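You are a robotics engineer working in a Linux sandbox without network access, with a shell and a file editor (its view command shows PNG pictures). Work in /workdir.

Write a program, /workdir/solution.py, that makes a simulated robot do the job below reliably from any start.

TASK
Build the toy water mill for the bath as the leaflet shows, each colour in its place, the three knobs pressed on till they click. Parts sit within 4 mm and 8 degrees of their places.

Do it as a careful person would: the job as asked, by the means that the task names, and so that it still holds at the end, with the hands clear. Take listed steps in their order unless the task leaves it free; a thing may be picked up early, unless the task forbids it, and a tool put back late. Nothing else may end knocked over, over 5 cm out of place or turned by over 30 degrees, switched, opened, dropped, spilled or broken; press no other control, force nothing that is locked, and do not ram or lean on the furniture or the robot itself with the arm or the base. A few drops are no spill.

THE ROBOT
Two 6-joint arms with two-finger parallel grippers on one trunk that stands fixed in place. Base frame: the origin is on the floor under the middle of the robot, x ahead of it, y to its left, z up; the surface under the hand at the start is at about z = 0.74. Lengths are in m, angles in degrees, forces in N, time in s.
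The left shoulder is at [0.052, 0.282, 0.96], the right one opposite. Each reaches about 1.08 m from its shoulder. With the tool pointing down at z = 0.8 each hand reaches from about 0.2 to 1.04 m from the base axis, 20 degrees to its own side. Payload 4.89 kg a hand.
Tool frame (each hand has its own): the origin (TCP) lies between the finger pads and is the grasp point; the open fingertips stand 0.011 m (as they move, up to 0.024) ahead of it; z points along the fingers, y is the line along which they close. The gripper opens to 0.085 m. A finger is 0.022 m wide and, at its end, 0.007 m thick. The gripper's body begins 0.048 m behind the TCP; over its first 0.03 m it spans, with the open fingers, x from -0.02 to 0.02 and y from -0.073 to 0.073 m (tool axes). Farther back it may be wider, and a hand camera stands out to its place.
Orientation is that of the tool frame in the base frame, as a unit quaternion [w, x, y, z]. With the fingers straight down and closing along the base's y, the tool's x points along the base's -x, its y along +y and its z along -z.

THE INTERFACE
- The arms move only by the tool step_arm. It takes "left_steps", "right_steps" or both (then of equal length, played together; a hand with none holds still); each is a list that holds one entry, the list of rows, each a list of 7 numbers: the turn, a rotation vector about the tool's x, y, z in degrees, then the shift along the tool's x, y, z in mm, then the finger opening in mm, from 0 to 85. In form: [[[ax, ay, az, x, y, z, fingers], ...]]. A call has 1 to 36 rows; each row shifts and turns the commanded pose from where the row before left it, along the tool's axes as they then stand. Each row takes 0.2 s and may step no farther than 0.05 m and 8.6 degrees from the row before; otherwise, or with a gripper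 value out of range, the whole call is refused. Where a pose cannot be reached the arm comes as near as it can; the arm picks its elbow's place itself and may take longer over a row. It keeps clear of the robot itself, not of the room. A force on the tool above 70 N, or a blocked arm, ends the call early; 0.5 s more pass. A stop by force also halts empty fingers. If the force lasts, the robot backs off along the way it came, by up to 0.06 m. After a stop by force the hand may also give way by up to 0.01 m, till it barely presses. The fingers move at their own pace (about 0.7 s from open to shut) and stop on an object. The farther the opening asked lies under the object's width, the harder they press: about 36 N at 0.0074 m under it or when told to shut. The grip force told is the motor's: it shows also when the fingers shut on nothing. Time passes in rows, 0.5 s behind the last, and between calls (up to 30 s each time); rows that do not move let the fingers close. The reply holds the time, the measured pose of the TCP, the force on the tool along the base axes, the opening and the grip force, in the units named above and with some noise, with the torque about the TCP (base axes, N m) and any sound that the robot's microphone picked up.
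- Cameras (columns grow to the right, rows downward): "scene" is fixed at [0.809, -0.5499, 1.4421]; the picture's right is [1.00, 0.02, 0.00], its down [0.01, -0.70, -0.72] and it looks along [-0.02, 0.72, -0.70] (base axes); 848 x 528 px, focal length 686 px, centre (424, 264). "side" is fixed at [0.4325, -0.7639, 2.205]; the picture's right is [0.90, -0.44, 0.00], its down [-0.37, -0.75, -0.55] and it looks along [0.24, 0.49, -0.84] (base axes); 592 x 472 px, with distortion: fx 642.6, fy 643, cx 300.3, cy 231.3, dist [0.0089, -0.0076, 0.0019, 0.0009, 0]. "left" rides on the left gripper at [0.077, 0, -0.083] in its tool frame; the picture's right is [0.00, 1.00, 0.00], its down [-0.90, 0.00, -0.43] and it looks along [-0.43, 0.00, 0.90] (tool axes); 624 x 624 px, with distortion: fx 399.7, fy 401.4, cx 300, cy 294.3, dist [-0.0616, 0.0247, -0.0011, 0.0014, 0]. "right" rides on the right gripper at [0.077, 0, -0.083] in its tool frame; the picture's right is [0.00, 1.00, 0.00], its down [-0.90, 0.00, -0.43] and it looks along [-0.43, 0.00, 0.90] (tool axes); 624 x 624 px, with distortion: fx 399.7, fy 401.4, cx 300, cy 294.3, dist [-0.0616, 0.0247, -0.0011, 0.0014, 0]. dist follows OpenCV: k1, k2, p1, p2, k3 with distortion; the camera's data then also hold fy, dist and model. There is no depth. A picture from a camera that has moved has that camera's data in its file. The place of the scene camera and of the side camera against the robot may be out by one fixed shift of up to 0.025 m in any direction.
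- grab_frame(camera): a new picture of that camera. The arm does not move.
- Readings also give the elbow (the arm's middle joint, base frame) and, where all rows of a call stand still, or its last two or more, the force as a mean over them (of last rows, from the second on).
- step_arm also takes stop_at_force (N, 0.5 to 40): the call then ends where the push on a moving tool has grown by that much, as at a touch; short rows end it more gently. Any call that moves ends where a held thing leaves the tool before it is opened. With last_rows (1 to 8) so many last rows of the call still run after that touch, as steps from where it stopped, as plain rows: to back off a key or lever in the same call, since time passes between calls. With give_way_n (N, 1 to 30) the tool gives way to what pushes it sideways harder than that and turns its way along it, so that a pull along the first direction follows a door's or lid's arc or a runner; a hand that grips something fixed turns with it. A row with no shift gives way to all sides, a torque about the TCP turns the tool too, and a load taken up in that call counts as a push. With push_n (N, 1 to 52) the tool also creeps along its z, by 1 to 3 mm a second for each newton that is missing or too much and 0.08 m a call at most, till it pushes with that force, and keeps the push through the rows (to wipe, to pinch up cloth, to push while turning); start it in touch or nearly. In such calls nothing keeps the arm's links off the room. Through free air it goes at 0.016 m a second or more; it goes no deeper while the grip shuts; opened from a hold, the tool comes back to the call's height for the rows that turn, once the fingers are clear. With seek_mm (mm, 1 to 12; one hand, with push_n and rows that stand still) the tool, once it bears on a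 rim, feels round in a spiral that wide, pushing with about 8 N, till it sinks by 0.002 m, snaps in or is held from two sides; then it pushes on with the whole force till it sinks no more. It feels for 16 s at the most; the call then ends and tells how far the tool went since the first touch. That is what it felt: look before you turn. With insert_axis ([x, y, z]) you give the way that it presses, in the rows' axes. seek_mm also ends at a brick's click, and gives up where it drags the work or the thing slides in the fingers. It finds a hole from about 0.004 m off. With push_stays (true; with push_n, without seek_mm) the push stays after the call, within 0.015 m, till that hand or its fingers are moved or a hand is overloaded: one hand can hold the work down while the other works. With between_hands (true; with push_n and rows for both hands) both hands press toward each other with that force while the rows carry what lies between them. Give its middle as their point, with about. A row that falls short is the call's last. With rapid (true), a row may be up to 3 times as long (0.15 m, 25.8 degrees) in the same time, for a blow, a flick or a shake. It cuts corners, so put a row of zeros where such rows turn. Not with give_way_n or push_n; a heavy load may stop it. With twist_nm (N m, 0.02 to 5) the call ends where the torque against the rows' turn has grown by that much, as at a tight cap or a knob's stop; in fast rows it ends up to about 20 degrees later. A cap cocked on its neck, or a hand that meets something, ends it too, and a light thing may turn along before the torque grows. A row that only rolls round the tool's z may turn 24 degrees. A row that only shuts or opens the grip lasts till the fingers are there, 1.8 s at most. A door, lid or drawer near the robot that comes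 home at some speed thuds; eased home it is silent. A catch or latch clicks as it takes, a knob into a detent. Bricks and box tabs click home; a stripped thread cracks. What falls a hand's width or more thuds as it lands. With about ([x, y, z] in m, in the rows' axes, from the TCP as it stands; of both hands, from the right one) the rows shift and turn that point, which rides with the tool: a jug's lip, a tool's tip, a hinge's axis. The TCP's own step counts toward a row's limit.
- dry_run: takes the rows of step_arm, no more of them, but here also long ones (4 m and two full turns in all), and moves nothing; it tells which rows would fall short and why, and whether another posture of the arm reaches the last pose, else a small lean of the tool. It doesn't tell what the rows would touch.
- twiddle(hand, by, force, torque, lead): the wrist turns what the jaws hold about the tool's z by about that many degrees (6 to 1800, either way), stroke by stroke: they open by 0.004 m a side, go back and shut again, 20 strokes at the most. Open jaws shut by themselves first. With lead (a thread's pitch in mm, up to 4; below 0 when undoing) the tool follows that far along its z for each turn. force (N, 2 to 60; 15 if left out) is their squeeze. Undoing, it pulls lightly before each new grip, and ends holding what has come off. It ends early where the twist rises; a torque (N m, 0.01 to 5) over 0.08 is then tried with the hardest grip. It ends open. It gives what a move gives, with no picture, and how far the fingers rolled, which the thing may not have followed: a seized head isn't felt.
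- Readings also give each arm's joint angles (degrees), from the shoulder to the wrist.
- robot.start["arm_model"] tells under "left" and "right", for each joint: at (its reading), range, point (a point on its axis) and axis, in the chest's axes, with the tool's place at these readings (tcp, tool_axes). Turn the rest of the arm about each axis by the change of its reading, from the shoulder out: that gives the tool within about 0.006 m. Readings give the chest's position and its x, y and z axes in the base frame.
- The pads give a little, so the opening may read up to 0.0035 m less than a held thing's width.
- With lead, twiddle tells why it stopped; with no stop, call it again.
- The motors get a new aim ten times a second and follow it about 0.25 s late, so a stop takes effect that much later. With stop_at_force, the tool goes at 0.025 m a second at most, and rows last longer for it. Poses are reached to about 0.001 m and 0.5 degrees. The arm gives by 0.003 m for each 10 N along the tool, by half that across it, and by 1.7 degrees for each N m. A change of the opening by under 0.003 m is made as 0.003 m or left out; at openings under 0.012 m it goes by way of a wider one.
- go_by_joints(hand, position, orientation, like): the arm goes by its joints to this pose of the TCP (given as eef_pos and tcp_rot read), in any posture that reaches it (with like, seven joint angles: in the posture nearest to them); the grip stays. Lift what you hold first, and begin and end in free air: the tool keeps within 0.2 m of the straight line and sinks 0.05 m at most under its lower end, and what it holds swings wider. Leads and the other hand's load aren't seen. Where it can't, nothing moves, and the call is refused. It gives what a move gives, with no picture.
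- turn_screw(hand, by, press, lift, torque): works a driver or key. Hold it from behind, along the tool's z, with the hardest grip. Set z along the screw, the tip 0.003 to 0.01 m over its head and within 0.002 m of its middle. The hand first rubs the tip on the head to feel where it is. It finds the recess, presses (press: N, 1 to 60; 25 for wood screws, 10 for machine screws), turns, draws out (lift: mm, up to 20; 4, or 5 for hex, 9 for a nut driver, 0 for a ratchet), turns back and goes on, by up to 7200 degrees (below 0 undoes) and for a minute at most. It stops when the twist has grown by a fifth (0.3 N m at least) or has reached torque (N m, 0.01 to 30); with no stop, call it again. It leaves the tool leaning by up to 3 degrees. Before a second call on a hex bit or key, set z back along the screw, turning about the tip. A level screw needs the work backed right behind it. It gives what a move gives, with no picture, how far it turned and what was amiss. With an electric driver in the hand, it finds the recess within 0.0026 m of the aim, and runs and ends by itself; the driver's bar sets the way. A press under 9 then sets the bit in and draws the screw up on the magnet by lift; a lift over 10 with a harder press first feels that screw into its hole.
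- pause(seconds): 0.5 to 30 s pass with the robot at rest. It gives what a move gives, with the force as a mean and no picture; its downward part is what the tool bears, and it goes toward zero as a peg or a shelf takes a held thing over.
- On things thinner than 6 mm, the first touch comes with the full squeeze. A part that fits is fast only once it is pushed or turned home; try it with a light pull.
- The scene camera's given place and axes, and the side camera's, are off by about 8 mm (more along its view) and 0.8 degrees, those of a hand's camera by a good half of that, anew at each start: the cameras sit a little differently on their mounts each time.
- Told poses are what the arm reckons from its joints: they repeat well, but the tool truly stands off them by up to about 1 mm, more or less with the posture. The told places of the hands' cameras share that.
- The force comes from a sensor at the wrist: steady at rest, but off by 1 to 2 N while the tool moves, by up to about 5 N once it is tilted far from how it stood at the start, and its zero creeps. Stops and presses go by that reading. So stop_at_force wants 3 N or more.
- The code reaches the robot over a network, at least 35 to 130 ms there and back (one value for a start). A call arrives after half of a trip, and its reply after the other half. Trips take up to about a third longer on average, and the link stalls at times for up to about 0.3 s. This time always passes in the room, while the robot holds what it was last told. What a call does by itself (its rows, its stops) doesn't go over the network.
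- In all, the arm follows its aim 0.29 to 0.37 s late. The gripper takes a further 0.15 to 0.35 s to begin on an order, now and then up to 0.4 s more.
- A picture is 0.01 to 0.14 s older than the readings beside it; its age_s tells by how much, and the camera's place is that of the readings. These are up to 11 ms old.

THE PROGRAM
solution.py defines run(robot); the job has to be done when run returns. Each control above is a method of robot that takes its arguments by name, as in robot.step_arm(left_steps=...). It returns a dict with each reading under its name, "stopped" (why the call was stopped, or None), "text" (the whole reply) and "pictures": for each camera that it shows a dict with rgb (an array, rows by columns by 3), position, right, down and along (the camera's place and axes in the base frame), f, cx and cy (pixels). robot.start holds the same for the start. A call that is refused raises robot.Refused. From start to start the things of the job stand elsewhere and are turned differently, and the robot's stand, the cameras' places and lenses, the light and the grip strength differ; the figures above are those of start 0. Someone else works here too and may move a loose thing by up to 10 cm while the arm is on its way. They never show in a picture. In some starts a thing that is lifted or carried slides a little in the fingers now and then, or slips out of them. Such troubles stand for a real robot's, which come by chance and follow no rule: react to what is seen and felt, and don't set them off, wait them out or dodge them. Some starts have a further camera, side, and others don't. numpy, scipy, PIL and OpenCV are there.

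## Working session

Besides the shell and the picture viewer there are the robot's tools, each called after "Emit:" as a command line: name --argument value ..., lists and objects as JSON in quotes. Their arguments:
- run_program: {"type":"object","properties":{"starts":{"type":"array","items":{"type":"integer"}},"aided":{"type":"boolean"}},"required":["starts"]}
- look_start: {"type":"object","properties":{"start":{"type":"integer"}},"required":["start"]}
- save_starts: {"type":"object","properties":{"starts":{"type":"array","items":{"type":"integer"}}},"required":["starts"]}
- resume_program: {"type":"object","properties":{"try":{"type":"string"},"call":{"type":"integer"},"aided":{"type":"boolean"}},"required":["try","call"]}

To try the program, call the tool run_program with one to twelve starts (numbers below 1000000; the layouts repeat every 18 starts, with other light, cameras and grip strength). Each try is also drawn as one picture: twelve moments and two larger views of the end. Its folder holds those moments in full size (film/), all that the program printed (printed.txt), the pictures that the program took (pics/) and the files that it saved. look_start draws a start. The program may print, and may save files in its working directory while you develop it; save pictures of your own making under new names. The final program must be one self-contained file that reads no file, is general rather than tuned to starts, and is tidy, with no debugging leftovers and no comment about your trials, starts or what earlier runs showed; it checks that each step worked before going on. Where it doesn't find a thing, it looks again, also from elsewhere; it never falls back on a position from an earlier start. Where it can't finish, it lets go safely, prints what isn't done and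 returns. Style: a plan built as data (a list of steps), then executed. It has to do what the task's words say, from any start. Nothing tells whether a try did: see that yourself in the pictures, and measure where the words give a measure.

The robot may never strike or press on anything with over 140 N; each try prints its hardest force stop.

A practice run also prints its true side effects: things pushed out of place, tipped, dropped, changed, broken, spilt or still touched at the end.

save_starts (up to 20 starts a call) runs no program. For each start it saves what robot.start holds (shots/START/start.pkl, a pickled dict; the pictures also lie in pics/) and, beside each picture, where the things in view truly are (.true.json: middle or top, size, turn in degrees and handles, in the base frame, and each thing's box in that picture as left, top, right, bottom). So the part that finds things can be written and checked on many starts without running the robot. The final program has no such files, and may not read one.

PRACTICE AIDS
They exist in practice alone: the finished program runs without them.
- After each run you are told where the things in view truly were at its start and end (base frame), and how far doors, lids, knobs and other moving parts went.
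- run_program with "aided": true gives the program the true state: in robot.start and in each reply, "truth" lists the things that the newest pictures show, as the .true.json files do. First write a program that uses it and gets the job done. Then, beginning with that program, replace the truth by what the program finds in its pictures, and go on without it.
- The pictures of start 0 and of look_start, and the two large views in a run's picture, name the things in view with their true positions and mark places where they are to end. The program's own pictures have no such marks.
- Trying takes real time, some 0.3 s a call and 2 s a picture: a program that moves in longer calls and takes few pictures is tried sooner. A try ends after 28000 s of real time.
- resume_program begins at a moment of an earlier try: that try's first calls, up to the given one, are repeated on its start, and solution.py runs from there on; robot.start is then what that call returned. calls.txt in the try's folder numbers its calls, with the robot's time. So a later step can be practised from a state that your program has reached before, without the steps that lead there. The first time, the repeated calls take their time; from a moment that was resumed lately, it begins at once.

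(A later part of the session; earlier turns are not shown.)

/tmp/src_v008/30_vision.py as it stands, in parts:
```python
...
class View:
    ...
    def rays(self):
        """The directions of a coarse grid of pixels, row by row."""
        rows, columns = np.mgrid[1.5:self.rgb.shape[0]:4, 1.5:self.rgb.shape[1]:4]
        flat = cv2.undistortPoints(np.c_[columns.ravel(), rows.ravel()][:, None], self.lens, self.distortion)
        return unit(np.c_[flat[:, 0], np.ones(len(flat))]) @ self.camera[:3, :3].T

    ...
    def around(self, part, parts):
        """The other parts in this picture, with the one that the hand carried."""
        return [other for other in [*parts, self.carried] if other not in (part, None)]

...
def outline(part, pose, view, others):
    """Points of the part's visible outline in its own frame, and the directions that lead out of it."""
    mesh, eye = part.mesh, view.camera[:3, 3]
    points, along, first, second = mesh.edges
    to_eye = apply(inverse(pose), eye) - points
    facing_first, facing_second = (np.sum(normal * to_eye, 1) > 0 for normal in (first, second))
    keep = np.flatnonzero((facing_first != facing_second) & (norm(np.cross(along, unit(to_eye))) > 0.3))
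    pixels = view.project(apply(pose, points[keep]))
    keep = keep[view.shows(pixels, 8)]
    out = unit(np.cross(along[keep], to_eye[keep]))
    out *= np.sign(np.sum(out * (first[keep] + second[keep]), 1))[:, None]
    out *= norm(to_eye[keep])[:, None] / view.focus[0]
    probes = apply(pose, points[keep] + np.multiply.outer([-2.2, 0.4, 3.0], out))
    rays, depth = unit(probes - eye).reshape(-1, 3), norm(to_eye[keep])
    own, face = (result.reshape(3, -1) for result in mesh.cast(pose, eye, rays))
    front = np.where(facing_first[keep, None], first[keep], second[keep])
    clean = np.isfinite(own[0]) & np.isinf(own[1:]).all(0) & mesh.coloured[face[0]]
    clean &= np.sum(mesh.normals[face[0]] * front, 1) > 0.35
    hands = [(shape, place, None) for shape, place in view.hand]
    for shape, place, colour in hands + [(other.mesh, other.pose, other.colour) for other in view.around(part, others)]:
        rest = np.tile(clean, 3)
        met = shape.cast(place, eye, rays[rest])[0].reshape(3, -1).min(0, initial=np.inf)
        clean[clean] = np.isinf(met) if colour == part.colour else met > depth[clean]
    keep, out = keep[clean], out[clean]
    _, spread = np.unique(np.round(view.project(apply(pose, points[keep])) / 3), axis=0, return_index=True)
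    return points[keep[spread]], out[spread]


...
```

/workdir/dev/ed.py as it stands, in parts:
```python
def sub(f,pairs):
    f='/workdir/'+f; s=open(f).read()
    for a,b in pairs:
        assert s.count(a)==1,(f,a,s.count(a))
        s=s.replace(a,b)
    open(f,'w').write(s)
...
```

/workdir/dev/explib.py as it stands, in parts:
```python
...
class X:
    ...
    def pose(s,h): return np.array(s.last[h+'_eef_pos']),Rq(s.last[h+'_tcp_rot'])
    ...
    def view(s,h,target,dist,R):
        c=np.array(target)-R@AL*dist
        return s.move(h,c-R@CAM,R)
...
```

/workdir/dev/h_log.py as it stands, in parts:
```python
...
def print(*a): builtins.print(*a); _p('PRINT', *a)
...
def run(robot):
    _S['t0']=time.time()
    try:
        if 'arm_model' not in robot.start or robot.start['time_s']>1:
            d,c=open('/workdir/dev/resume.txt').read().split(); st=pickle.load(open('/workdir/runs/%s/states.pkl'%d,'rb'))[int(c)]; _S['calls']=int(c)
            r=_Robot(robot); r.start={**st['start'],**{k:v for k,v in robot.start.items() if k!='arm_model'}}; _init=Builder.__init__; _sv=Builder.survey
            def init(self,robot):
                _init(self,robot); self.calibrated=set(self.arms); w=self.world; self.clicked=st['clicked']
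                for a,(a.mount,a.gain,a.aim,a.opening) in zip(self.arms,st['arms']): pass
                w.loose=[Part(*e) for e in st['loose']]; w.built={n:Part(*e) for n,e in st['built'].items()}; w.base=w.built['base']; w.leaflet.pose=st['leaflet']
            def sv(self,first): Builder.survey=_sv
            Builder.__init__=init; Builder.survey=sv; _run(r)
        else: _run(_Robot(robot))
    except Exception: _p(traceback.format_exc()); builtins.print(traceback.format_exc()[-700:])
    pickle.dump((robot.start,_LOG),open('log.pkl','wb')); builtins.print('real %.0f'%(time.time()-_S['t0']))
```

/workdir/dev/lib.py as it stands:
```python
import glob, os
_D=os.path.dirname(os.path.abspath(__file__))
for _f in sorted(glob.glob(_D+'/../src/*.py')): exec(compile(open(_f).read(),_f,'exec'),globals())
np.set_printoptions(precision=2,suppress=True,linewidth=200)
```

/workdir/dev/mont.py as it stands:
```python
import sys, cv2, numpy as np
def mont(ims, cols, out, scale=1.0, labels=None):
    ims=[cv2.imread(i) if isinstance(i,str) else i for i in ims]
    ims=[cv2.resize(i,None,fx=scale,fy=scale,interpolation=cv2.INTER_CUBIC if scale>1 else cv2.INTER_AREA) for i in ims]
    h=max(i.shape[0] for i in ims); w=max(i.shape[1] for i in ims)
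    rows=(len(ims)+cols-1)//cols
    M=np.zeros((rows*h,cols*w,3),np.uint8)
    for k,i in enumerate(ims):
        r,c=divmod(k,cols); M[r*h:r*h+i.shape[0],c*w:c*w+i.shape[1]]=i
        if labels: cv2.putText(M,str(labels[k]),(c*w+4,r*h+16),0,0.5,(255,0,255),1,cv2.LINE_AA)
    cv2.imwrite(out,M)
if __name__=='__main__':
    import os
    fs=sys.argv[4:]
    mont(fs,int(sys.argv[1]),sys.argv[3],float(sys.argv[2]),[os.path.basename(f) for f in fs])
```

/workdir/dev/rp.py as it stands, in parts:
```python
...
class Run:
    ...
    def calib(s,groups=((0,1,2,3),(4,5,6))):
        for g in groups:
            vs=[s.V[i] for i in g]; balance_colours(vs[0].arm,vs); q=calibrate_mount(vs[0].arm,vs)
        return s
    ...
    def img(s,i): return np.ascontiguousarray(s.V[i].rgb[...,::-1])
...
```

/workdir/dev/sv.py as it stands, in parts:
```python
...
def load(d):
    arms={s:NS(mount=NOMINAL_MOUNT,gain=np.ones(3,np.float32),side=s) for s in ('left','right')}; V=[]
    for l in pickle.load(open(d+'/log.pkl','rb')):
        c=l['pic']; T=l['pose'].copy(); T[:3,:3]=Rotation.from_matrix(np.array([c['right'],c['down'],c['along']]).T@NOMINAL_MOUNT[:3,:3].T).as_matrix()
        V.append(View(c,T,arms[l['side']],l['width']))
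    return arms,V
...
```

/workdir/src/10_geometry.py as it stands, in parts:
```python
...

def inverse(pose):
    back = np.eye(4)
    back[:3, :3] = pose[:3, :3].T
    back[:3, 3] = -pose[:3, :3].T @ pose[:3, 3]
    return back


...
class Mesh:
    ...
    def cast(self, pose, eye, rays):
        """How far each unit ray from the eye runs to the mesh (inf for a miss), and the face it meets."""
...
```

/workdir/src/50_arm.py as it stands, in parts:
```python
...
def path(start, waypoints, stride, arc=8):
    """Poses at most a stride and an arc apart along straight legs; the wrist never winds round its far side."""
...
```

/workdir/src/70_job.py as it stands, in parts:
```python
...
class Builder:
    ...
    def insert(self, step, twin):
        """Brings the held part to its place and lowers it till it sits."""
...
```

```bash
cd /workdir; sed -n 385,430p runs/009_start2/out.txt; ls runs/009_start2 | head -20; ls runs; cat dev/k5.py
```

```text
    fit purple pillar v1 18/18 cov 0.44 at [868.7  48.5 807.9] d [-0.04  1.17 -0.03 -0.09 -0.01 -0.  ] true-est [0.32 0.49 0.06] tilt 0 yaw -175.0
  #190 t466 l n4 6 [867.8  52.  900.7] F [0.08, -0.38, 0.58] w 21.6  g-p [-0.5 -0.  -0.3]
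  #191 LOOK left pic 63
    held red knob 32/38 d [ 0.14 -0.12 -0.13  0.1   0.05  0.01] 
    fit base v2 89/89 cov 0.92 at [870.1 149.1 768.3] d [ 0.26  0.56 -0.01  0.   -0.   -0.03] true-est [-1.07 -0.08 -0.28] tilt 0 yaw -90.0
    fit base v2 90/90 cov 0.96 at [870.  148.7 768.3] d [ 0.16  0.16 -0.02  0.   -0.    0.03] true-est [-0.98  0.33 -0.27] tilt 0 yaw -90.0
    fit purple pillar v2 2/2 cov 0.47 at [869.2  47.5 808.4] d [ 0.65  0.26 -0.   -0.02  0.05  0.  ] true-est [-0.22  1.5  -0.35] tilt 0 yaw -175.0
  #192 t468 l n4  [866.6  53.6 896.2] F [0.3, -0.99, 0.26] w 21.6  g-p [ 0.1 -0.2  0.2]
  #193 t470 l n14 5 [867.3  53.4 889. ] F [0.2, -0.2, 1.9] w 21.6 stopped in row 8 (left hand): TOUCH g-p [ -0.6  -0.  -10.5]
  #194 t472 l n5  [867.1  53.5 902.5] F [0.42, -0.4, 0.17] w 21.6  g-p [-0.4 -0.1 -0.1]
  #195 t473 l n3 6 [867.1  53.5 902.4] F [0.36, -0.47, 0.18] w 21.6  g-p [-0.4 -0.1  0. ]
  #196 LOOK left pic 64
    held red knob 36/38 d [ 0.05 -0.14 -0.13  0.06  0.01  0.  ] 
    fit base v2 63/63 cov 0.94 at [870.3 151.7 768.9] d [ 0.47  2.83 -0.01  0.   -0.   -0.05] true-est [-0.34 -2.7  -0.87] tilt 0 yaw -90.0
    fit base v2 67/67 cov 0.78 at [870.4 148.8 768.9] d [ 0.49 -0.11 -0.01 -0.   -0.   -0.06] true-est [-0.36  0.24 -0.86] tilt 0 yaw -90.0
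    fit purple pillar v2 0/0 cov 0.44 at [868.6  43.  809.7] d [ 0.  0.  0. -0.  0. -0.] true-est [ 0.36  6.01 -1.66] tilt 0 yaw -175.0
  #197 t475 l n4  [862.2  57.5 902.4] F [0.36, -0.21, 0.13] w 21.6  g-p [ 0.4 -0.1  0.2]
  #198 t479 l n14 5 [862.6  57.5 889.3] F [0.4, 0.1, 1.3] w 21.6 stopped in row 13 (left hand): TOUCH g-p [-0.  -0.1 -4.6]
RELEASE  real 359
  #199 t480 l n1  [862.6  57.5 889.3] F [0.57, 0.23, 0.51] w 29.5 
  #200 t483 l n9  [862.4  57.6 926.9] F [0.03, -0.43, 0.28] w 29.5  g-p [ 0.2 -0.2  0.3]
  #201 LOOK left pic 65
    OFF orange pillar 15 [0.869, 0.249, 0.803] 0 -131.0
    OFF orange pillar 7 [0.869, 0.149, 0.803] 0 146.0
    OFF purple pillar 6 [0.869, 0.049, 0.808] 0 -175.0
    OFF red wheel 10 [0.869, 0.199, 0.788] 9 90.0
    OFF pink wheel 17 [0.869, 0.199, 0.87] 9 -90.0
    OFF long bridge 11 [0.869, 0.149, 0.853] 0 -90.0
    OFF spinner 8 [0.869, 0.049, 0.843] 0 -90.0
    OFF small funnel 8 [0.869, 0.099, 0.846] 0 -142.0
    OFF buoy 7 [0.826, 0.061, 0.778] 0 -57.0
    fit base v1 0/0 cov 0.51 at [870.  149.4 770.7] d [0. 0. 0. 0. 0. 0.] true-est [-0.04 -0.42 -2.74] tilt 0 yaw -90.0
    check red knob False v1 0/60 off [-0.36  0.85  4.45] 
INSPECT  real 365
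  #202 t486 l n13  [813.6  56.  980.7] F [0.43, 0.1, 1.25] w 84.8  g-p [-0.6 -0.8 -0.1]
  #203 LOOK left pic 66
    OFF orange pillar 15 [0.869, 0.249, 0.803] 0 -131.0
    OFF orange pillar 7 [0.869, 0.149, 0.803] 0 146.0
    check red knob False v2 0/113 off [-0.36  0.85  4.45] 
PRINT red knob: the red knob isn't seen at its place
SURVEY  real 368
  #204 t489 l n9  [710.  170.1 989.4] F [-0.39, -0.22, 0.52] w 84.8  g-p [ 0.  -0.1  0.6]
  #205 LOOK left pic 67
    OFF orange pillar 15 [0.869, 0.249, 0.803] 0 -131.0
    OFF orange pillar 7 [0.869, 0.149, 0.803] 0 146.0
  #206 t492 l n8  [ 809.8  190.3 1020. ] F [0.59, -0.06, 0.88] w 44.9  g-p [ 0.2 -0.3  0. ]
calls.txt
film
film.png
log.pkl
out.txt
pics
printed.txt
solution.py
states.pkl
002_start0
003_start0
004_start0
005_start0
006_start1
006_start2
006_start3
006_start4
006_start5
006_start6
007_start1
008_start1
009_start1
009_start2
009_start3
from rp import *
R=Run('008').calib(); st=pickle.load(open(R.dir+'/states.pkl','rb'))
s=st[315]; V=[R.V[i] for i in range(95,102)]; w=World()
w.loose=[Part(*e) for e in s['loose']]; w.built={n:Part(*e) for n,e in s['built'].items()}; w.base=w.built['base']; w.leaflet.pose=find_leaflet(w.leaflet,V)
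for n in ('red knob','spinner','left white knob','small funnel','short bridge'):
    p=w.built[n]; old=p.pose; mid=p.middle; p.pose=None
    vol=occupancy(p,V,w.known,np.arange(0,240,CELL)).transpose(1,2,0); ins,sh=probes(p.mesh)
    sc=lambda T:[ndimage.map_coordinates(vol,((apply(T,q)-np.r_[AREA_CORNER,TABLE])/CELL).T,order=0,cval=.3).mean().round(2) for q in (ins,sh)]
    f=fit_part(p,old,V,w.known,ANYHOW,(12,6,2.5))
    print(n,'true',sc(old),f.count,f.expected,'cov %.2f'%coverage(p,f.pose,V,w.known),[int(v.shows(v.project(mid))) for v in V])
    for g in free_guesses(p,V,w.known):
        f=fit_part(p,g,V,w.known,ANYHOW,(12,6,2.5)); print('   ',sc(g),apply(g,p.mesh.middle)-mid,g[2,:3],f.count,f.expected,'cov %.2f'%coverage(p,f.pose,V,w.known))
    p.pose=old
cv2.imwrite('../view/a.png',np.vstack([np.hstack([cv2.resize(R.img(i),(300,300),interpolation=cv2.INTER_AREA) for i in r]) for r in ((95,96,97,98),(99,100,101,101))]))
```

```bash
cd /workdir; python3 -c "
import pickle,numpy as np
for r in (1,2,3):
  st=pickle.load(open('runs/009_start%d/states.pkl'%r,'rb'))
  print(r,[(c,'%.0e'%np.abs(s['built']['base'][1][:3,:3]@s['built']['base'][1][:3,:3].T-np.eye(3)).max()) for c,s in st.items()])
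"; sed -n 440,500p runs/009_start3/out.txt | cut -c1-220
```

```text
1 [(16, '2e-16'), (32, '5e-15'), (47, '1e-13'), (62, '3e-12'), (77, '9e-11'), (92, '2e-09'), (107, '7e-08'), (137, '2e-07'), (152, '5e-06'), (181, '1e-04'), (196, '4e-03'), (211, '4e-02'), (248, '1e-01'), (316, '3e-01'), (355, '9e-01'), (394, '9e-01'), (433, '9e-01'), (472, '9e-01'), (511, '9e-01')]
2 [(16, '3e-17'), (32, '3e-15'), (47, '7e-14'), (62, '2e-12'), (77, '5e-11'), (92, '1e-09'), (107, '4e-08'), (122, '3e-07'), (151, '9e-06'), (166, '3e-04'), (181, '7e-03'), (226, '8e-01')]
3 [(16, '2e-16'), (32, '8e-15'), (62, '2e-14'), (77, '6e-13'), (93, '2e-11'), (109, '5e-10'), (124, '1e-08'), (139, '3e-07'), (154, '9e-06'), (183, '3e-04'), (198, '7e-03'), (213, '2e-02'), (257, '6e-02'), (266, '6e-02'), (282, '6e-02'), (297, '6e-02'), (312, '6e-02'), (335, '6e-02'), (359, '6e-02'), (385, '6e-02'), (432, '6e-02'), (462, '6e-02'), (492, '6e-02'), (522, '6e-02'), (552, '6e-02'), (567, '6e-02'), (598, '6e-02')]
  #221 LOOK left pic 74
    held red knob 35/36 d [-0.09 -0.   -0.3   0.13  0.14 -0.  ] 
    fit base v1 0/0 cov 0.93 at [894.2 134.8 768.1] d [ 0.  0.  0. -0.  0.  0.] true-est [-1.16  0.23 -0.09] tilt 0 yaw -92.0
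    fit purple pillar v1 17/17 cov 0.66 at [888.4  35.2 808.1] d [ 0.53 -0.03  0.01  0.01  0.03 -0.  ] true-est [ 1.62 -0.19 -0.14] tilt 0 yaw -149.0
  #222 t547 l n4 6 [887.1  37.  900.2] F [0.43, -0.32, -0.06] w 21.7  g-p [ 0.1  0.1 -0.3]
  #223 LOOK left pic 75
    held red knob 34/36 d [ 0.07 -0.03 -0.11  0.12  0.18 -0.  ] 
    fit base v2 0/0 cov 0.90 at [894.2 134.8 768.1] d [ 0.  0.  0. -0.  0.  0.] true-est [-1.16  0.23 -0.09] tilt 0 yaw -92.0
    fit purple pillar v2 28/28 cov 0.66 at [888.6  35.3 808.1] d [ 0.17  0.08  0.    0.08 -0.11 -0.  ] true-est [ 1.45 -0.27 -0.14] tilt 0 yaw -149.0
  #224 t549 l n4  [886.9  37.  893.7] F [-0.09, -0.18, 0.23] w 21.7  g-p [0.3 0.1 0.3]
  #225 t552 l n14 5 [887.3  36.8 879.5] F [-0.72, 0.09, 5.18] w 21.7 stopped in row 14 (left hand): TOUCH g-p [-0.1  0.3 -3.5]
RELEASE  real 410
  #226 t554 l n1  [887.3  36.8 879.5] F [-0.23, 0.07, -0.39] w 29.6 
  #227 t556 l n9  [887.5  36.7 917. ] F [0.27, -0.09, -0.5] w 29.6  g-p [-0.3  0.4  0.8]
  #228 LOOK left pic 76
    fit base v1 0/0 cov 0.93 at [894.2 134.8 768.1] d [ 0.  0.  0. -0.  0.  0.] true-est [-1.16  0.23 -0.09] tilt 0 yaw -92.0
    check red knob True v1 36/46 off [ 0.39 -0.44  1.01] 
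PRESS  real 414
  #229 t559 l n7  [885.9  35.8 915.9] F [0.57, -0.65, -0.26] w 0.0  g-p [-0.3  0.5  0.4]
  #230 LOOK left pic 77
    fit base v1 0/0 cov 0.88 at [894.2 134.8 768.1] d [ 0.  0.  0. -0.  0.  0.] true-est [-1.16  0.23 -0.09] tilt 0 yaw -92.0
  #231 t560 l n4 6 [885.4  36.6 902.1] F [0.69, -0.24, 0.0] w 0.0  g-p [ 0.2 -0.3  0.2]
  #232 t563 l n8 5 [885.5  35.8 896.8] F [1.1, -0.9, 1.6] w 0.0 stopped in row 7 (left hand): TOUCH g-p [ 0.1  0.5 -3.5]
  #233 t564 l n4  [885.8  35.7 896.6] F [0.16, -0.68, 8.06] w 0.0  g-p [-0.2  0.6 -4.8]
  #234 t566 l n4  [886.9  35.2 896.3] F [-0.71, -0.43, 15.98] w 0.0  g-p [-1.3  1.1 -9.5]
  #235 t567 l n4  [886.9  35.2 895.2] F [-1.65, 0.12, 22.04] w 0.0  g-p [ -1.3   1.1 -13.4]
  #236 t569 l n4  [886.9  34.9 895.1] F [-2.63, 0.09, 29.21] w 0.0  g-p [ -1.3   1.4 -18.3]
  #237 t570 l n4  [886.9  35.1 894.9] F [-3.28, 0.26, 36.89] w 0.0  g-p [ -1.3   1.2 -23.1]
  #238 t572 l n4  [887.5  34.7 895. ] F [-4.14, 0.23, 44.84] w 0.0  g-p [ -1.9   1.6 -28.2]
  #239 t573 l n4  [887.6  34.5 894.9] F [-4.63, 0.53, 51.34] w 0.0  g-p [ -2.    1.8 -33.1]
  #240 t575 l n4  [888.2  34.2 894.7] F [-5.37, 0.86, 59.03] w 0.0  g-p [ -2.6   2.1 -37.9]
  #241 t578 l n12  [887.   35.3 904.5] F [0.5, -0.17, -0.47] w 0.0  g-p [-1.4  1.   0.3]
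PRINT red knob: the red knob didn't click
SURVEY  real 457
  #242 t581 l n9  [887.   35.1 917.2] F [1.08, -1.05, -0.59] w 0.0  g-p [-1.4  1.2 -0.5]
  #243 t584 l n13  [710.5 168.7 989.1] F [0.78, -0.04, -0.57] w 84.7  g-p [-0.5  1.3  0.9]
  #244 LOOK left pic 78
  #245 t587 l n8  [ 809.9  189.9 1020.4] F [0.38, -0.76, 0.11] w 44.8  g-p [ 0.1  0.1 -0.4]
  #246 LOOK left pic 79
  #247 t590 l n11  [ 810.   389.8 1020. ] F [0.78, -0.65, 0.19] w 84.7  g-p [0.  0.2 0. ]
  #248 LOOK left pic 80
  #249 t592 l n8  [699.9 429.8 989.6] F [0.76, -0.42, -0.63] w 44.8  g-p [0.1 0.2 0.4]
  #250 LOOK left pic 81
  #251 t595 l n11  [ 520.1  500.  1039.1] F [0.27, -0.16, -0.47] w 44.8  g-p [-0.1  0.   0.9]
  #252 t600 r n20  [ 699.9 -130.5  989.6] F [0.46, -0.19, 0.05] w 85.1  g-p [0.1 0.5 0.4]
  #253 LOOK right pic 82
  #254 t603 r n8  [ 809.3 -149.6 1020. ] F [0.05, -0.45, 0.11] w 45.2  g-p [ 0.7 -0.4  0. ]
  #255 LOOK right pic 83
  #256 t606 r n10  [ 800.7  -30.6 1020.3] F [0.35, -0.56, -0.3] w 85.1  g-p [-0.7  0.6 -0.3]
  #257 LOOK right pic 84
    fit base v7 27/29 cov 0.89 at [894.7 134.8 767.9] d [ 0.54  0.04 -0.16 -0.01  0.    1.29] true-est [-1.7   0.18  0.07] tilt 0 yaw -92.0
    fit short bridge v7 161/165 cov 0.96 at [ 676.7 -127.1  743.6] d [-0.26 -0.02 -0.38 -0.02  0.01  0.02] true-est [0.35 0.07 0.38] tilt 0 yaw -102.0
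    fit green pillar v7 251/272 cov 0.93 at [874.4 -54.2 786.6] d [-0.15  0.07  0.07 -0.   -0.01  1.08] true-est [ 0.59  0.25 -0.57] tilt 0 yaw -88.0
    fit green pillar v7 178/190 cov 0.91 at [926.8 -47.5 786.5] d [-0.09 -0.02 -0.02 -0.01 -0.01  3.39] true-est [ 1.21  0.45 -0.48] tilt 0 yaw -98.0
    fit large funnel v7 110/118 cov 0.87 at [775.9 305.  761.8] d [ 0.07 -0.07 -0.16  0.   -0.   -9.68] true-est [0.12 0.01 0.16] tilt 0 yaw -76.0
    fit sieve v7 82/82 cov 0.98 at [787.1 456.1 752.9] d [-0.13  0.03 -0.05  0.    0.    0.53] true-est [ 0.91 -0.14  0.05] tilt 0 yaw -111.0
    fit white knob v7 113/133 cov 0.80 at [789.1 137.2 750.2] d [-0.35 -0.2  -0.2  -0.   -0.   -0.21] 
    fit white knob v7 108/130 cov 0.75 at [775.5 182.7 750.1] d [-0.19 -0.19 -0.27  0.   -0.    0.87] 
PERFORM red knob call 257 real 474
PRESS  real 474
  #258 t613 r n26  [ 520.3 -480.4 1040.5] F [0.48, -0.15, 0.1] w 85.1  g-p [-0.3  0.4 -0.5]
```

```bash
cd /workdir; sed -n 500,530p runs/009_start3/out.txt | cut -c1-200; grep -n -A14 "^PRESS" runs/009_start3/out.txt | sed -n 30,70p | cut -c1-160; grep -n -B3 -A22 "INSERT" runs/009_start3/out.txt | sed -n '/sieve/,$p' | head -50 | cut -c1-180
```

```text
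  #258 t613 r n26  [ 520.3 -480.4 1040.5] F [0.48, -0.15, 0.1] w 85.1  g-p [-0.3  0.4 -0.5]
  #259 t620 l n30  [888.8  37.7 913.7] F [0.51, -0.59, -0.05] w 0.0  g-p [-0.3 -1.1  1.2]
  #260 LOOK left pic 85
    fit base v1 0/0 cov 0.93 at [894.7 134.8 768.3] d [ 0.  0.  0.  0. -0.  0.] true-est [-1.7   0.18 -0.27] tilt 0 yaw -92.0
  #261 t621 l n4 6 [889.   36.4 902.8] F [0.23, -0.44, 0.27] w 0.0  g-p [-0.5  0.2  0.3]
  #262 t624 l n8 5 [889.   36.4 896.7] F [-0.23, -0.17, 4.34] w 0.0  g-p [-0.5  0.2 -2.6]
  #263 t625 l n4  [889.2  36.2 896.4] F [-0.83, 0.15, 11.96] w 0.0  g-p [-0.7  0.4 -7.3]
  #264 t627 l n4  [889.2  36.1 896.2] F [-1.74, 0.4, 20.0] w 0.0  g-p [ -0.7   0.5 -12.1]
  #265 t628 l n4  [889.3  36.3 895.1] F [-2.2, 0.89, 26.12] w 0.0 heard: snap g-p [ -0.8   0.3 -16. ]
  #266 t630 l n7  [889.1  36.2 901.2] F [0.75, -0.11, -0.48] w 0.0  g-p [-0.6  0.4  0.9]
PERFORM left green pillar call 266 real 498
TAKE green pillar left cost 5.9 w 22 bite 5.5 22/-29>23/-2 real 500
  #267 t635 l n9  [889.4  36.2 917.3] F [0.39, -0.77, -0.6] w 0.0  g-p [-0.9  0.4  0.1]
  #268 t637 l n7  [921.  -44.1 883.5] F [-0.27, -0.3, -0.19] w 34.0  g-p [-0.5  0.1  0.3]
  #269 LOOK left pic 86
    fit green pillar v1 108/108 cov 0.89 at [926.7 -47.1 786.5] d [-0.04  0.36  0.    0.01  0.01 -4.03] true-est [ 1.25  0.1  -0.5 ] tilt 0 yaw -98.0
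  #270 t641 l n5 6 [921.1 -42.7 817.1] F [-0.31, 0.28, -0.17] w 34.0  g-p [-0.4 -0.5  0.2]
  #271 LOOK left pic 87
    fit green pillar v1 129/130 cov 0.73 at [927.2 -47.1 786.3] d [ 0.45  0.01 -0.22  0.   -0.03 -0.  ] true-est [ 0.8   0.08 -0.28] tilt 0 yaw -98.0
  #272 t643 l n1  [921.1 -42.7 817.2] F [-0.35, 0.41, -0.16] w 22.0 
INSERT  real 507
  #273 t646 l n9  [920.8 -42.8 922.2] F [-0.16, -0.04, -0.35] w 22.0  g-p [-0.1 -0.4  0.1]
  #274 t650 l n17  [889.7 233.6 992.5] F [-0.04, -0.91, -0.05] w 22.0  g-p [0.5 0.6 0. ]
  #275 LOOK left pic 88
    held green pillar 98/100 d [ 0.1  -0.14 -0.29 -0.48 -0.47 -0.03] true-est [0.79 0.63 0.63] tilt 0 yaw -67.0
    fit base v1 0/0 cov 0.88 at [894.7 134.8 768.3] d [ 0.  0.  0.  0. -0.  0.] true-est [-1.7   0.18 -0.27] tilt 0 yaw -91.0
    fit orange pillar v1 14/20 cov 0.64 at [894.3 234.3 803.8] d [-3.33  0.52 -0.08 -0.04 -0.24  0.  ] true-est [ 0.7   0.69 -0.84] tilt 0 yaw -140.0
  #276 t653 l n5 6 [887.  234.5 941.3] F [0.9, -0.73, 0.23] w 22.0  g-p [-0.2  0.1  0.5]
  #277 LOOK left pic 89
    held green pillar 99/101 d [ 0.    0.03 -0.05  0.05  0.01 -0.  ] true-est [0.56 0.44 0.9 ] tilt 0 yaw -67.0
    fit base v2 0/0 cov 0.88 at [894.7 134.8 768.3] d [ 0.  0.  0.  0. -0.  0.] true-est [-1.7   0.18 -0.27] tilt 0 yaw -91.0
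512-  #267 t635 l n9  [889.4  36.2 917.3] F [0.39, -0.77, -0.6] w 0.0  g-p [-0.9  0.4  0.1]
513-  #268 t637 l n7  [921.  -44.1 883.5] F [-0.27, -0.3, -0.19] w 34.0  g-p [-0.5  0.1  0.3]
--
629:PRESS  real 627
630-  #328 t761 l n3  [892.  235.3 984.6] F [0.14, -0.16, -0.54] w 0.0  g-p [-0.  -0.5  0.6]
631-  #329 LOOK left pic 106
632-    fit base v1 0/0 cov 0.86 at [894.7 134.8 768.3] d [ 0.  0.  0.  0. -0.  0.] true-est [-1.7   0.18 -0.27] tilt 0 yaw -91.0
633-  #330 t763 l n4 6 [892.4 234.3 972.2] F [0.69, -0.56, 0.5] w 0.0  g-p [-0.4  0.5 -0.3]
634-  #331 t765 l n8 5 [892.4 234.3 963.9] F [1.1, 0.1, 2.37] w 0.0  g-p [-0.4  0.5 -1. ]
635-  #332 t767 l n4  [892.3 234.3 963.6] F [0.8, 0.18, 10.84] w 0.0  g-p [-0.3  0.5 -5.7]
636-  #333 t768 l n4  [892.6 234.2 962.9] F [0.29, 0.15, 16.73] w 0.0  g-p [ -0.6   0.6 -10. ]
637-  #334 t770 l n4  [892.6 234.5 962.1] F [-0.34, -0.56, 23.61] w 0.0 heard: snap g-p [ -0.6   0.3 -14.2]
638-  #335 t772 l n7  [892.  234.6 971. ] F [0.41, -0.17, -0.68] w 0.0  g-p [-0.   0.2 -0.1]
639-PERFORM middle white knob call 335 real 650
640-TAKE white knob left cost 1.5 w 22 bite 5.5 7/-17>8/-16 real 651
641-  #336 t776 l n9  [892.  234.6 985.5] F [0.74, -0.25, -0.59] w 0.0  g-p [-0.   0.2 -0. ]
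642-  #337 t778 l n11  [786.6 137.9 882.9] F [0.5, -0.56, 0.04] w 34.0  g-p [ 0.2  0.  -0.3]
643-  #338 LOOK left pic 107
--
669:PRESS  real 681
670-  #352 t806 l n4  [890.5 135.2 984.4] F [0.28, -0.22, -0.42] w 0.0  g-p [-0.   0.4  0.8]
671-  #353 LOOK left pic 112
672-    fit base v1 0/0 cov 0.92 at [894.7 134.8 768.3] d [ 0.  0.  0.  0. -0.  0.] true-est [-1.7   0.18 -0.27] tilt 0 yaw -92.0
673-  #354 t808 l n4 6 [890.3 135.2 972.2] F [0.93, -0.34, 0.03] w 0.0  g-p [ 0.2  0.4 -0.3]
674-  #355 t810 l n8 5 [890.3 135.2 963.9] F [0.27, 0.17, 1.83] w 0.0  g-p [ 0.2  0.4 -1. ]
675-  #356 t812 l n4  [890.4 135.1 963.7] F [-0.15, 0.33, 10.0] w 0.0  g-p [ 0.1  0.5 -5.8]
676-  #357 t813 l n4  [890.9 135.1 963.1] F [-0.65, 0.74, 17.38] w 0.0  g-p [ -0.4   0.5 -10.2]
677-  #358 t815 l n4  [890.8 135.3 962.3] F [-0.46, 1.04, 23.94] w 0.0 heard: snap g-p [ -0.3   0.3 -14.4]
678-  #359 t817 l n7  [890.3 135.1 971.2] F [0.3, 0.23, -0.8] w 0.0  g-p [ 0.2  0.5 -0.3]
679-PERFORM large funnel call 359 real 708
680-TAKE large funnel left cost 0.8 w 56 bite 16 8/9>8/-46 real 710
681-  #360 t821 l n9  [890.3 135.2 985.6] F [0.72, 0.61, -0.89] w 0.0  g-p [ 0.2  0.4 -0.1]
682-  #361 t825 l n14  [775.3 304.5 876.2] F [0.73, -0.95, -0.61] w 68.8  g-p [0.1 0.4 0.1]
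683-  #362 LOOK left pic 113
732-    fit sieve v1 55/61 cov 0.83 at [787.9 455.8 752.8] d [ 0.69 -0.08 -0.22  0.   -0.01  0.09] true-est [0.13 0.17 0.22] tilt 0 yaw -111.0
733-  #390 t878 l n1  [784.6 455.  777.4] F [0.79, -0.25, 0.15] w 13.7 
734:INSERT  real 759
735-  #391 t881 l n9  [784.3 455.9 819.9] F [0.76, -0.35, -0.9] w 13.7  g-p [ 0.1 -0.5 -0.3]
736-  #392 t886 l n21  [ 890.3  187.3 1013.1] F [0.58, -0.04, -0.43] w 13.7  g-p [-0.9 -0.5  0.3]
737-  #393 LOOK left pic 122
738-    held sieve 40/40 d [-0.01 -0.05  0.23 -0.03  0.26  0.06] true-est [-0.64  0.86  0.19] tilt 0 yaw -124.0
739-    fit base v1 0/0 cov 0.89 at [894.7 134.8 768.3] d [ 0.  0.  0.  0. -0.  0.] true-est [-1.7   0.18 -0.27] tilt 0 yaw -92.0
740-    fit large funnel v1 5/6 cov 0.83 at [892.7 185.8 933.2] d [-0.03 -0.93 -0.01  0.02 -0.    0.  ] true-est [ 1.31  0.2  -1.18] tilt 0 yaw -132.0
741-  #394 t888 l n4 6 [ 889.5  185.8 1003.6] F [0.67, 0.04, 0.17] w 13.7  g-p [-0.2  0.1 -0.5]
742-  #395 LOOK left pic 123
743-    held sieve 41/42 d [-0.08  0.03 -0.02  0.02  0.14  0.04] true-est [ 0.24  0.33 -0.29] tilt 0 yaw -124.0
744-    fit base v2 0/0 cov 0.89 at [894.7 134.8 768.3] d [ 0.  0.  0.  0. -0.  0.] true-est [-1.7   0.18 -0.27] tilt 0 yaw -92.0
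745-    fit large funnel v2 7/10 cov 0.78 at [892.5 185.7 933.1] d [-0.2  -0.14 -0.03  0.   -0.01  0.  ] true-est [ 1.52  0.34 -1.15] tilt 0 yaw -132.0
746-  #396 t890 l n4  [888.5 185.6 997.1] F [0.5, -0.27, -0.52] w 13.7  g-p [0.6 0.1 0. ]
747-  #397 t893 l n13 5 [889.2 186.1 981.4] F [0.17, -0.17, -0.1] w 13.7  g-p [-0.1 -0.4  0. ]
748-RELEASE  real 772
749-  #398 t894 l n1  [889.2 186.1 981.4] F [0.15, -0.15, -0.19] w 22.4 
750-  #399 t897 l n9  [ 888.2  185.8 1015.4] F [0.23, -0.52, -0.32] w 22.4  g-p [ 0.9 -0.1  0.2]
751-  #400 LOOK left pic 124
752-    fit base v1 0/0 cov 0.89 at [894.7 134.8 768.3] d [ 0.  0.  0.  0. -0.  0.] true-est [-1.7   0.18 -0.27] tilt 0 yaw -92.0
753-    check sieve False v1 0/0 off [ 0.23  0.4  -1.81] true-est [-0.64 -0.01 -0.11] tilt 0 yaw -124.0
754-INSPECT  real 775
755-  #401 t899 l n5  [ 841.3  185.8 1065.3] F [0.18, -0.32, 0.21] w 85.1  g-p [0.6 0.2 0.6]
756-  #402 LOOK left pic 125
```

```bash
cd /workdir; cat > dev/m1.py <<'E'
from rp import *
R=Run('009_start3').calib()
ims=[R.img(i) for i in (74,75,76,77)]
cv2.imwrite('../view/a.png',np.vstack([np.hstack(ims[:2]),np.hstack(ims[2:])]))
E
cd dev; python3 m1.py; cat sv.py; cat ../NOTES* | head -60
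```

```text
from lib import *
import pickle,json,time,sys
from types import SimpleNamespace as NS
from mont import mont
NAMES={'water mill base':'base','long mill bridge':'long bridge','short mill bridge':'short bridge','mill spinner':'spinner','mill sieve':'sieve','toy buoy':'buoy'}
def kind_of(n): return NAMES.get(n) or n.replace(' mill','').replace(' paddle','')
def truth_of(start):
    T={}
    for f in ('scene','side','left','right'):
        try: th=json.load(open('../shots/%d/pics/000_%s.true.json'%(start%18,f)))['things']
        except FileNotFoundError: continue
        for t in th:
            k=kind_of(t['name']); e=(np.array(t['centre'])*1000,t['yaw'])
            if all(norm(e[0]-o[0])>5 for o in T.get(k,[])): T.setdefault(k,[]).append(e)
    return T
def load(d):
    arms={s:NS(mount=NOMINAL_MOUNT,gain=np.ones(3,np.float32),side=s) for s in ('left','right')}; V=[]
    for l in pickle.load(open(d+'/log.pkl','rb')):
        c=l['pic']; T=l['pose'].copy(); T[:3,:3]=Rotation.from_matrix(np.array([c['right'],c['down'],c['along']]).T@NOMINAL_MOUNT[:3,:3].T).as_matrix()
        V.append(View(c,T,arms[l['side']],l['width']))
    return arms,V
if __name__=='__main__':
  for n in map(int,sys.argv[1:]):
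    arms,V=load('../runs/006_start%d'%n); T=truth_of(n); t=time.time()
    for s,a in arms.items():
        vs=[v for v in V if v.arm is a]; balance_colours(a,vs); calibrate_mount(a,vs); print(n,s,a.gain,step_between(NOMINAL_MOUNT,a.mount))
    print('t %.1f'%(time.time()-t)); known=[]
    for kind in KINDS:
      for _ in range(max(1,sum(s.kind==kind for s in PLAN))):
        p=Part(kind); t=time.time(); G=guesses(p,V,known,p.shape.rests[:1]); t1=time.time()
        F=[fit_part(p,g,V,known,ON_TABLE,(6,4,2.5)) for _,g in G[:3]]
        p.pose=F[0].pose; known.append(p)
        e=min((p.middle-c for c,y in T.get(kind,[(p.middle,0)])),key=norm)[:2]
        print('%-14s'%kind,e,' | '.join('%.2f %.2f %d'%(s,f.support,f.count) for (s,_),f in zip(G,F)),'t %.1f %.1f'%(t1-t,time.time()-t1))
    for it in range(3):
        for s,a in arms.items(): calibrate_mount(a,[v for v in V if v.arm is a],known)
        for p in known: p.pose=fit_part(p,p.pose,V,known,ON_TABLE,(2.5,)).pose
        print([step_between(NOMINAL_MOUNT,a.mount) for a in arms.values()])
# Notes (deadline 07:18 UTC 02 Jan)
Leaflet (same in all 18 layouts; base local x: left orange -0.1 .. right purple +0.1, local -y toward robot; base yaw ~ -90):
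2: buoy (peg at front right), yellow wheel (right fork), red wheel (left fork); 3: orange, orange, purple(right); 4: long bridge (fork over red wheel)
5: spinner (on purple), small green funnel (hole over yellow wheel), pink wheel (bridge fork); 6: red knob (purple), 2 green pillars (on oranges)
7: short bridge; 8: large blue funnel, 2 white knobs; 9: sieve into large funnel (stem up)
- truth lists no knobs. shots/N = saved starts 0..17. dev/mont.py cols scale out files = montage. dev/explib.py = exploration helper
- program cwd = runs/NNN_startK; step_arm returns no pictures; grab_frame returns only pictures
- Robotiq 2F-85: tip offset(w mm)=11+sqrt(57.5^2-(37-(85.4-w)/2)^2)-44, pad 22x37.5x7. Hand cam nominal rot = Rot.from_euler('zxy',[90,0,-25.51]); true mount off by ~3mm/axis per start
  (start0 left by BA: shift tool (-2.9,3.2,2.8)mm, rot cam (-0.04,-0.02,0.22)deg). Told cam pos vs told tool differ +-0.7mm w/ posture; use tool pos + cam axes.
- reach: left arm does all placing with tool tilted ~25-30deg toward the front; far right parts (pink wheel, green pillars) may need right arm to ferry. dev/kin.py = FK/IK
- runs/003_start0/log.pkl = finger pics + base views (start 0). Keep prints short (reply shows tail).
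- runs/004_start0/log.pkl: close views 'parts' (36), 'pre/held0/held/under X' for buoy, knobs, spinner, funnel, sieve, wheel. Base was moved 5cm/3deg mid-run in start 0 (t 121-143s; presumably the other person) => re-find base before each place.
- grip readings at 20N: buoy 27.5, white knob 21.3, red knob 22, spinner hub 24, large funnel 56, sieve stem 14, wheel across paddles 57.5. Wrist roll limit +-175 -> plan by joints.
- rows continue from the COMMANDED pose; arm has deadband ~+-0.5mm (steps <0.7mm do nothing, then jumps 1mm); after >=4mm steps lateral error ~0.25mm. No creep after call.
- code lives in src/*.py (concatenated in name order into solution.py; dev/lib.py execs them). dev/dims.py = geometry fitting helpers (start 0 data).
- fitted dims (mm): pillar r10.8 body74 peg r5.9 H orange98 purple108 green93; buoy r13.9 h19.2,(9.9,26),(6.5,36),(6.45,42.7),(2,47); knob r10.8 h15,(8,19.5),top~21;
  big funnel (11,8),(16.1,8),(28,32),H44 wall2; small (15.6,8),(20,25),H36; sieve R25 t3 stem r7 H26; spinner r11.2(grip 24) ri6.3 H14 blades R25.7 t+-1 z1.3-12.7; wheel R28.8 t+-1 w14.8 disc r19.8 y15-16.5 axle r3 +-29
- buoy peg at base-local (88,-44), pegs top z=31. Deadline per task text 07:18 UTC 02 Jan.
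```

```bash
cd /workdir; cat dev/ed.py; cat > /tmp/e1.py <<'E'
import sys; sys.path.insert(0,'/workdir/dev')
from ed import *
sub('src/10_geometry.py',[('''def inverse(pose):
    back = np.eye(4)
    back[:3, :3] = pose[:3, :3].T
    back[:3, 3] = -pose[:3, :3].T @ pose[:3, 3]
    return back
''','''def inverse(pose):
    return np.linalg.inv(pose)
''')])
sub('src/30_vision.py',[('''    hands = [(shape, place, None) for shape, place in view.hand]
    for shape, place, colour in hands + [(other.mesh, other.pose, other.colour) for other in view.around(part, others)]:
        rest = np.tile(clean, 3)
        met = shape.cast(place, eye, rays[rest])[0].reshape(3, -1).min(0, initial=np.inf)
        clean[clean] = np.isinf(met) if colour == part.colour else met > depth[clean]
    keep, out = keep[clean], out[clean]
''','''    others, rays = view.around(part, others), rays[np.tile(clean, 3)]
    bodies = view.hand + [(other.mesh, other.pose) for other in others]
    alike = np.array([False] * len(view.hand) + [other.colour == part.colour for other in others])
    met = np.array([body.cast(place, eye, rays)[0] for body, place in bodies]).reshape(len(bodies), 3, -1)
    clean[clean] = (met.min((0, 1)) > depth[clean]) & ~alike[met.argmin(0)].any(0)
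    keep, out = keep[clean], out[clean]
''')])
E
python3 /tmp/e1.py; cd dev; cat > m1.py <<'E'
from rp import *
R=Run('009_start3').calib()
print(len(R.V))
ims=[R.img(i) for i in (76,123,124,125)]
cv2.imwrite('../view/a.png',np.vstack([np.hstack(ims[:2]),np.hstack(ims[2:])]))
E
python3 m1.py
```

```text
def sub(f,pairs):
    f='/workdir/'+f; s=open(f).read()
    for a,b in pairs:
        assert s.count(a)==1,(f,a,s.count(a))
        s=s.replace(a,b)
    open(f,'w').write(s)
def between(f,a,b,new):
    f='/workdir/'+f; s=open(f).read(); i=s.index(a); j=s.index(b,i+1) if b else len(s)
    open(f,'w').write(s[:i]+new+s[j:])
211
```

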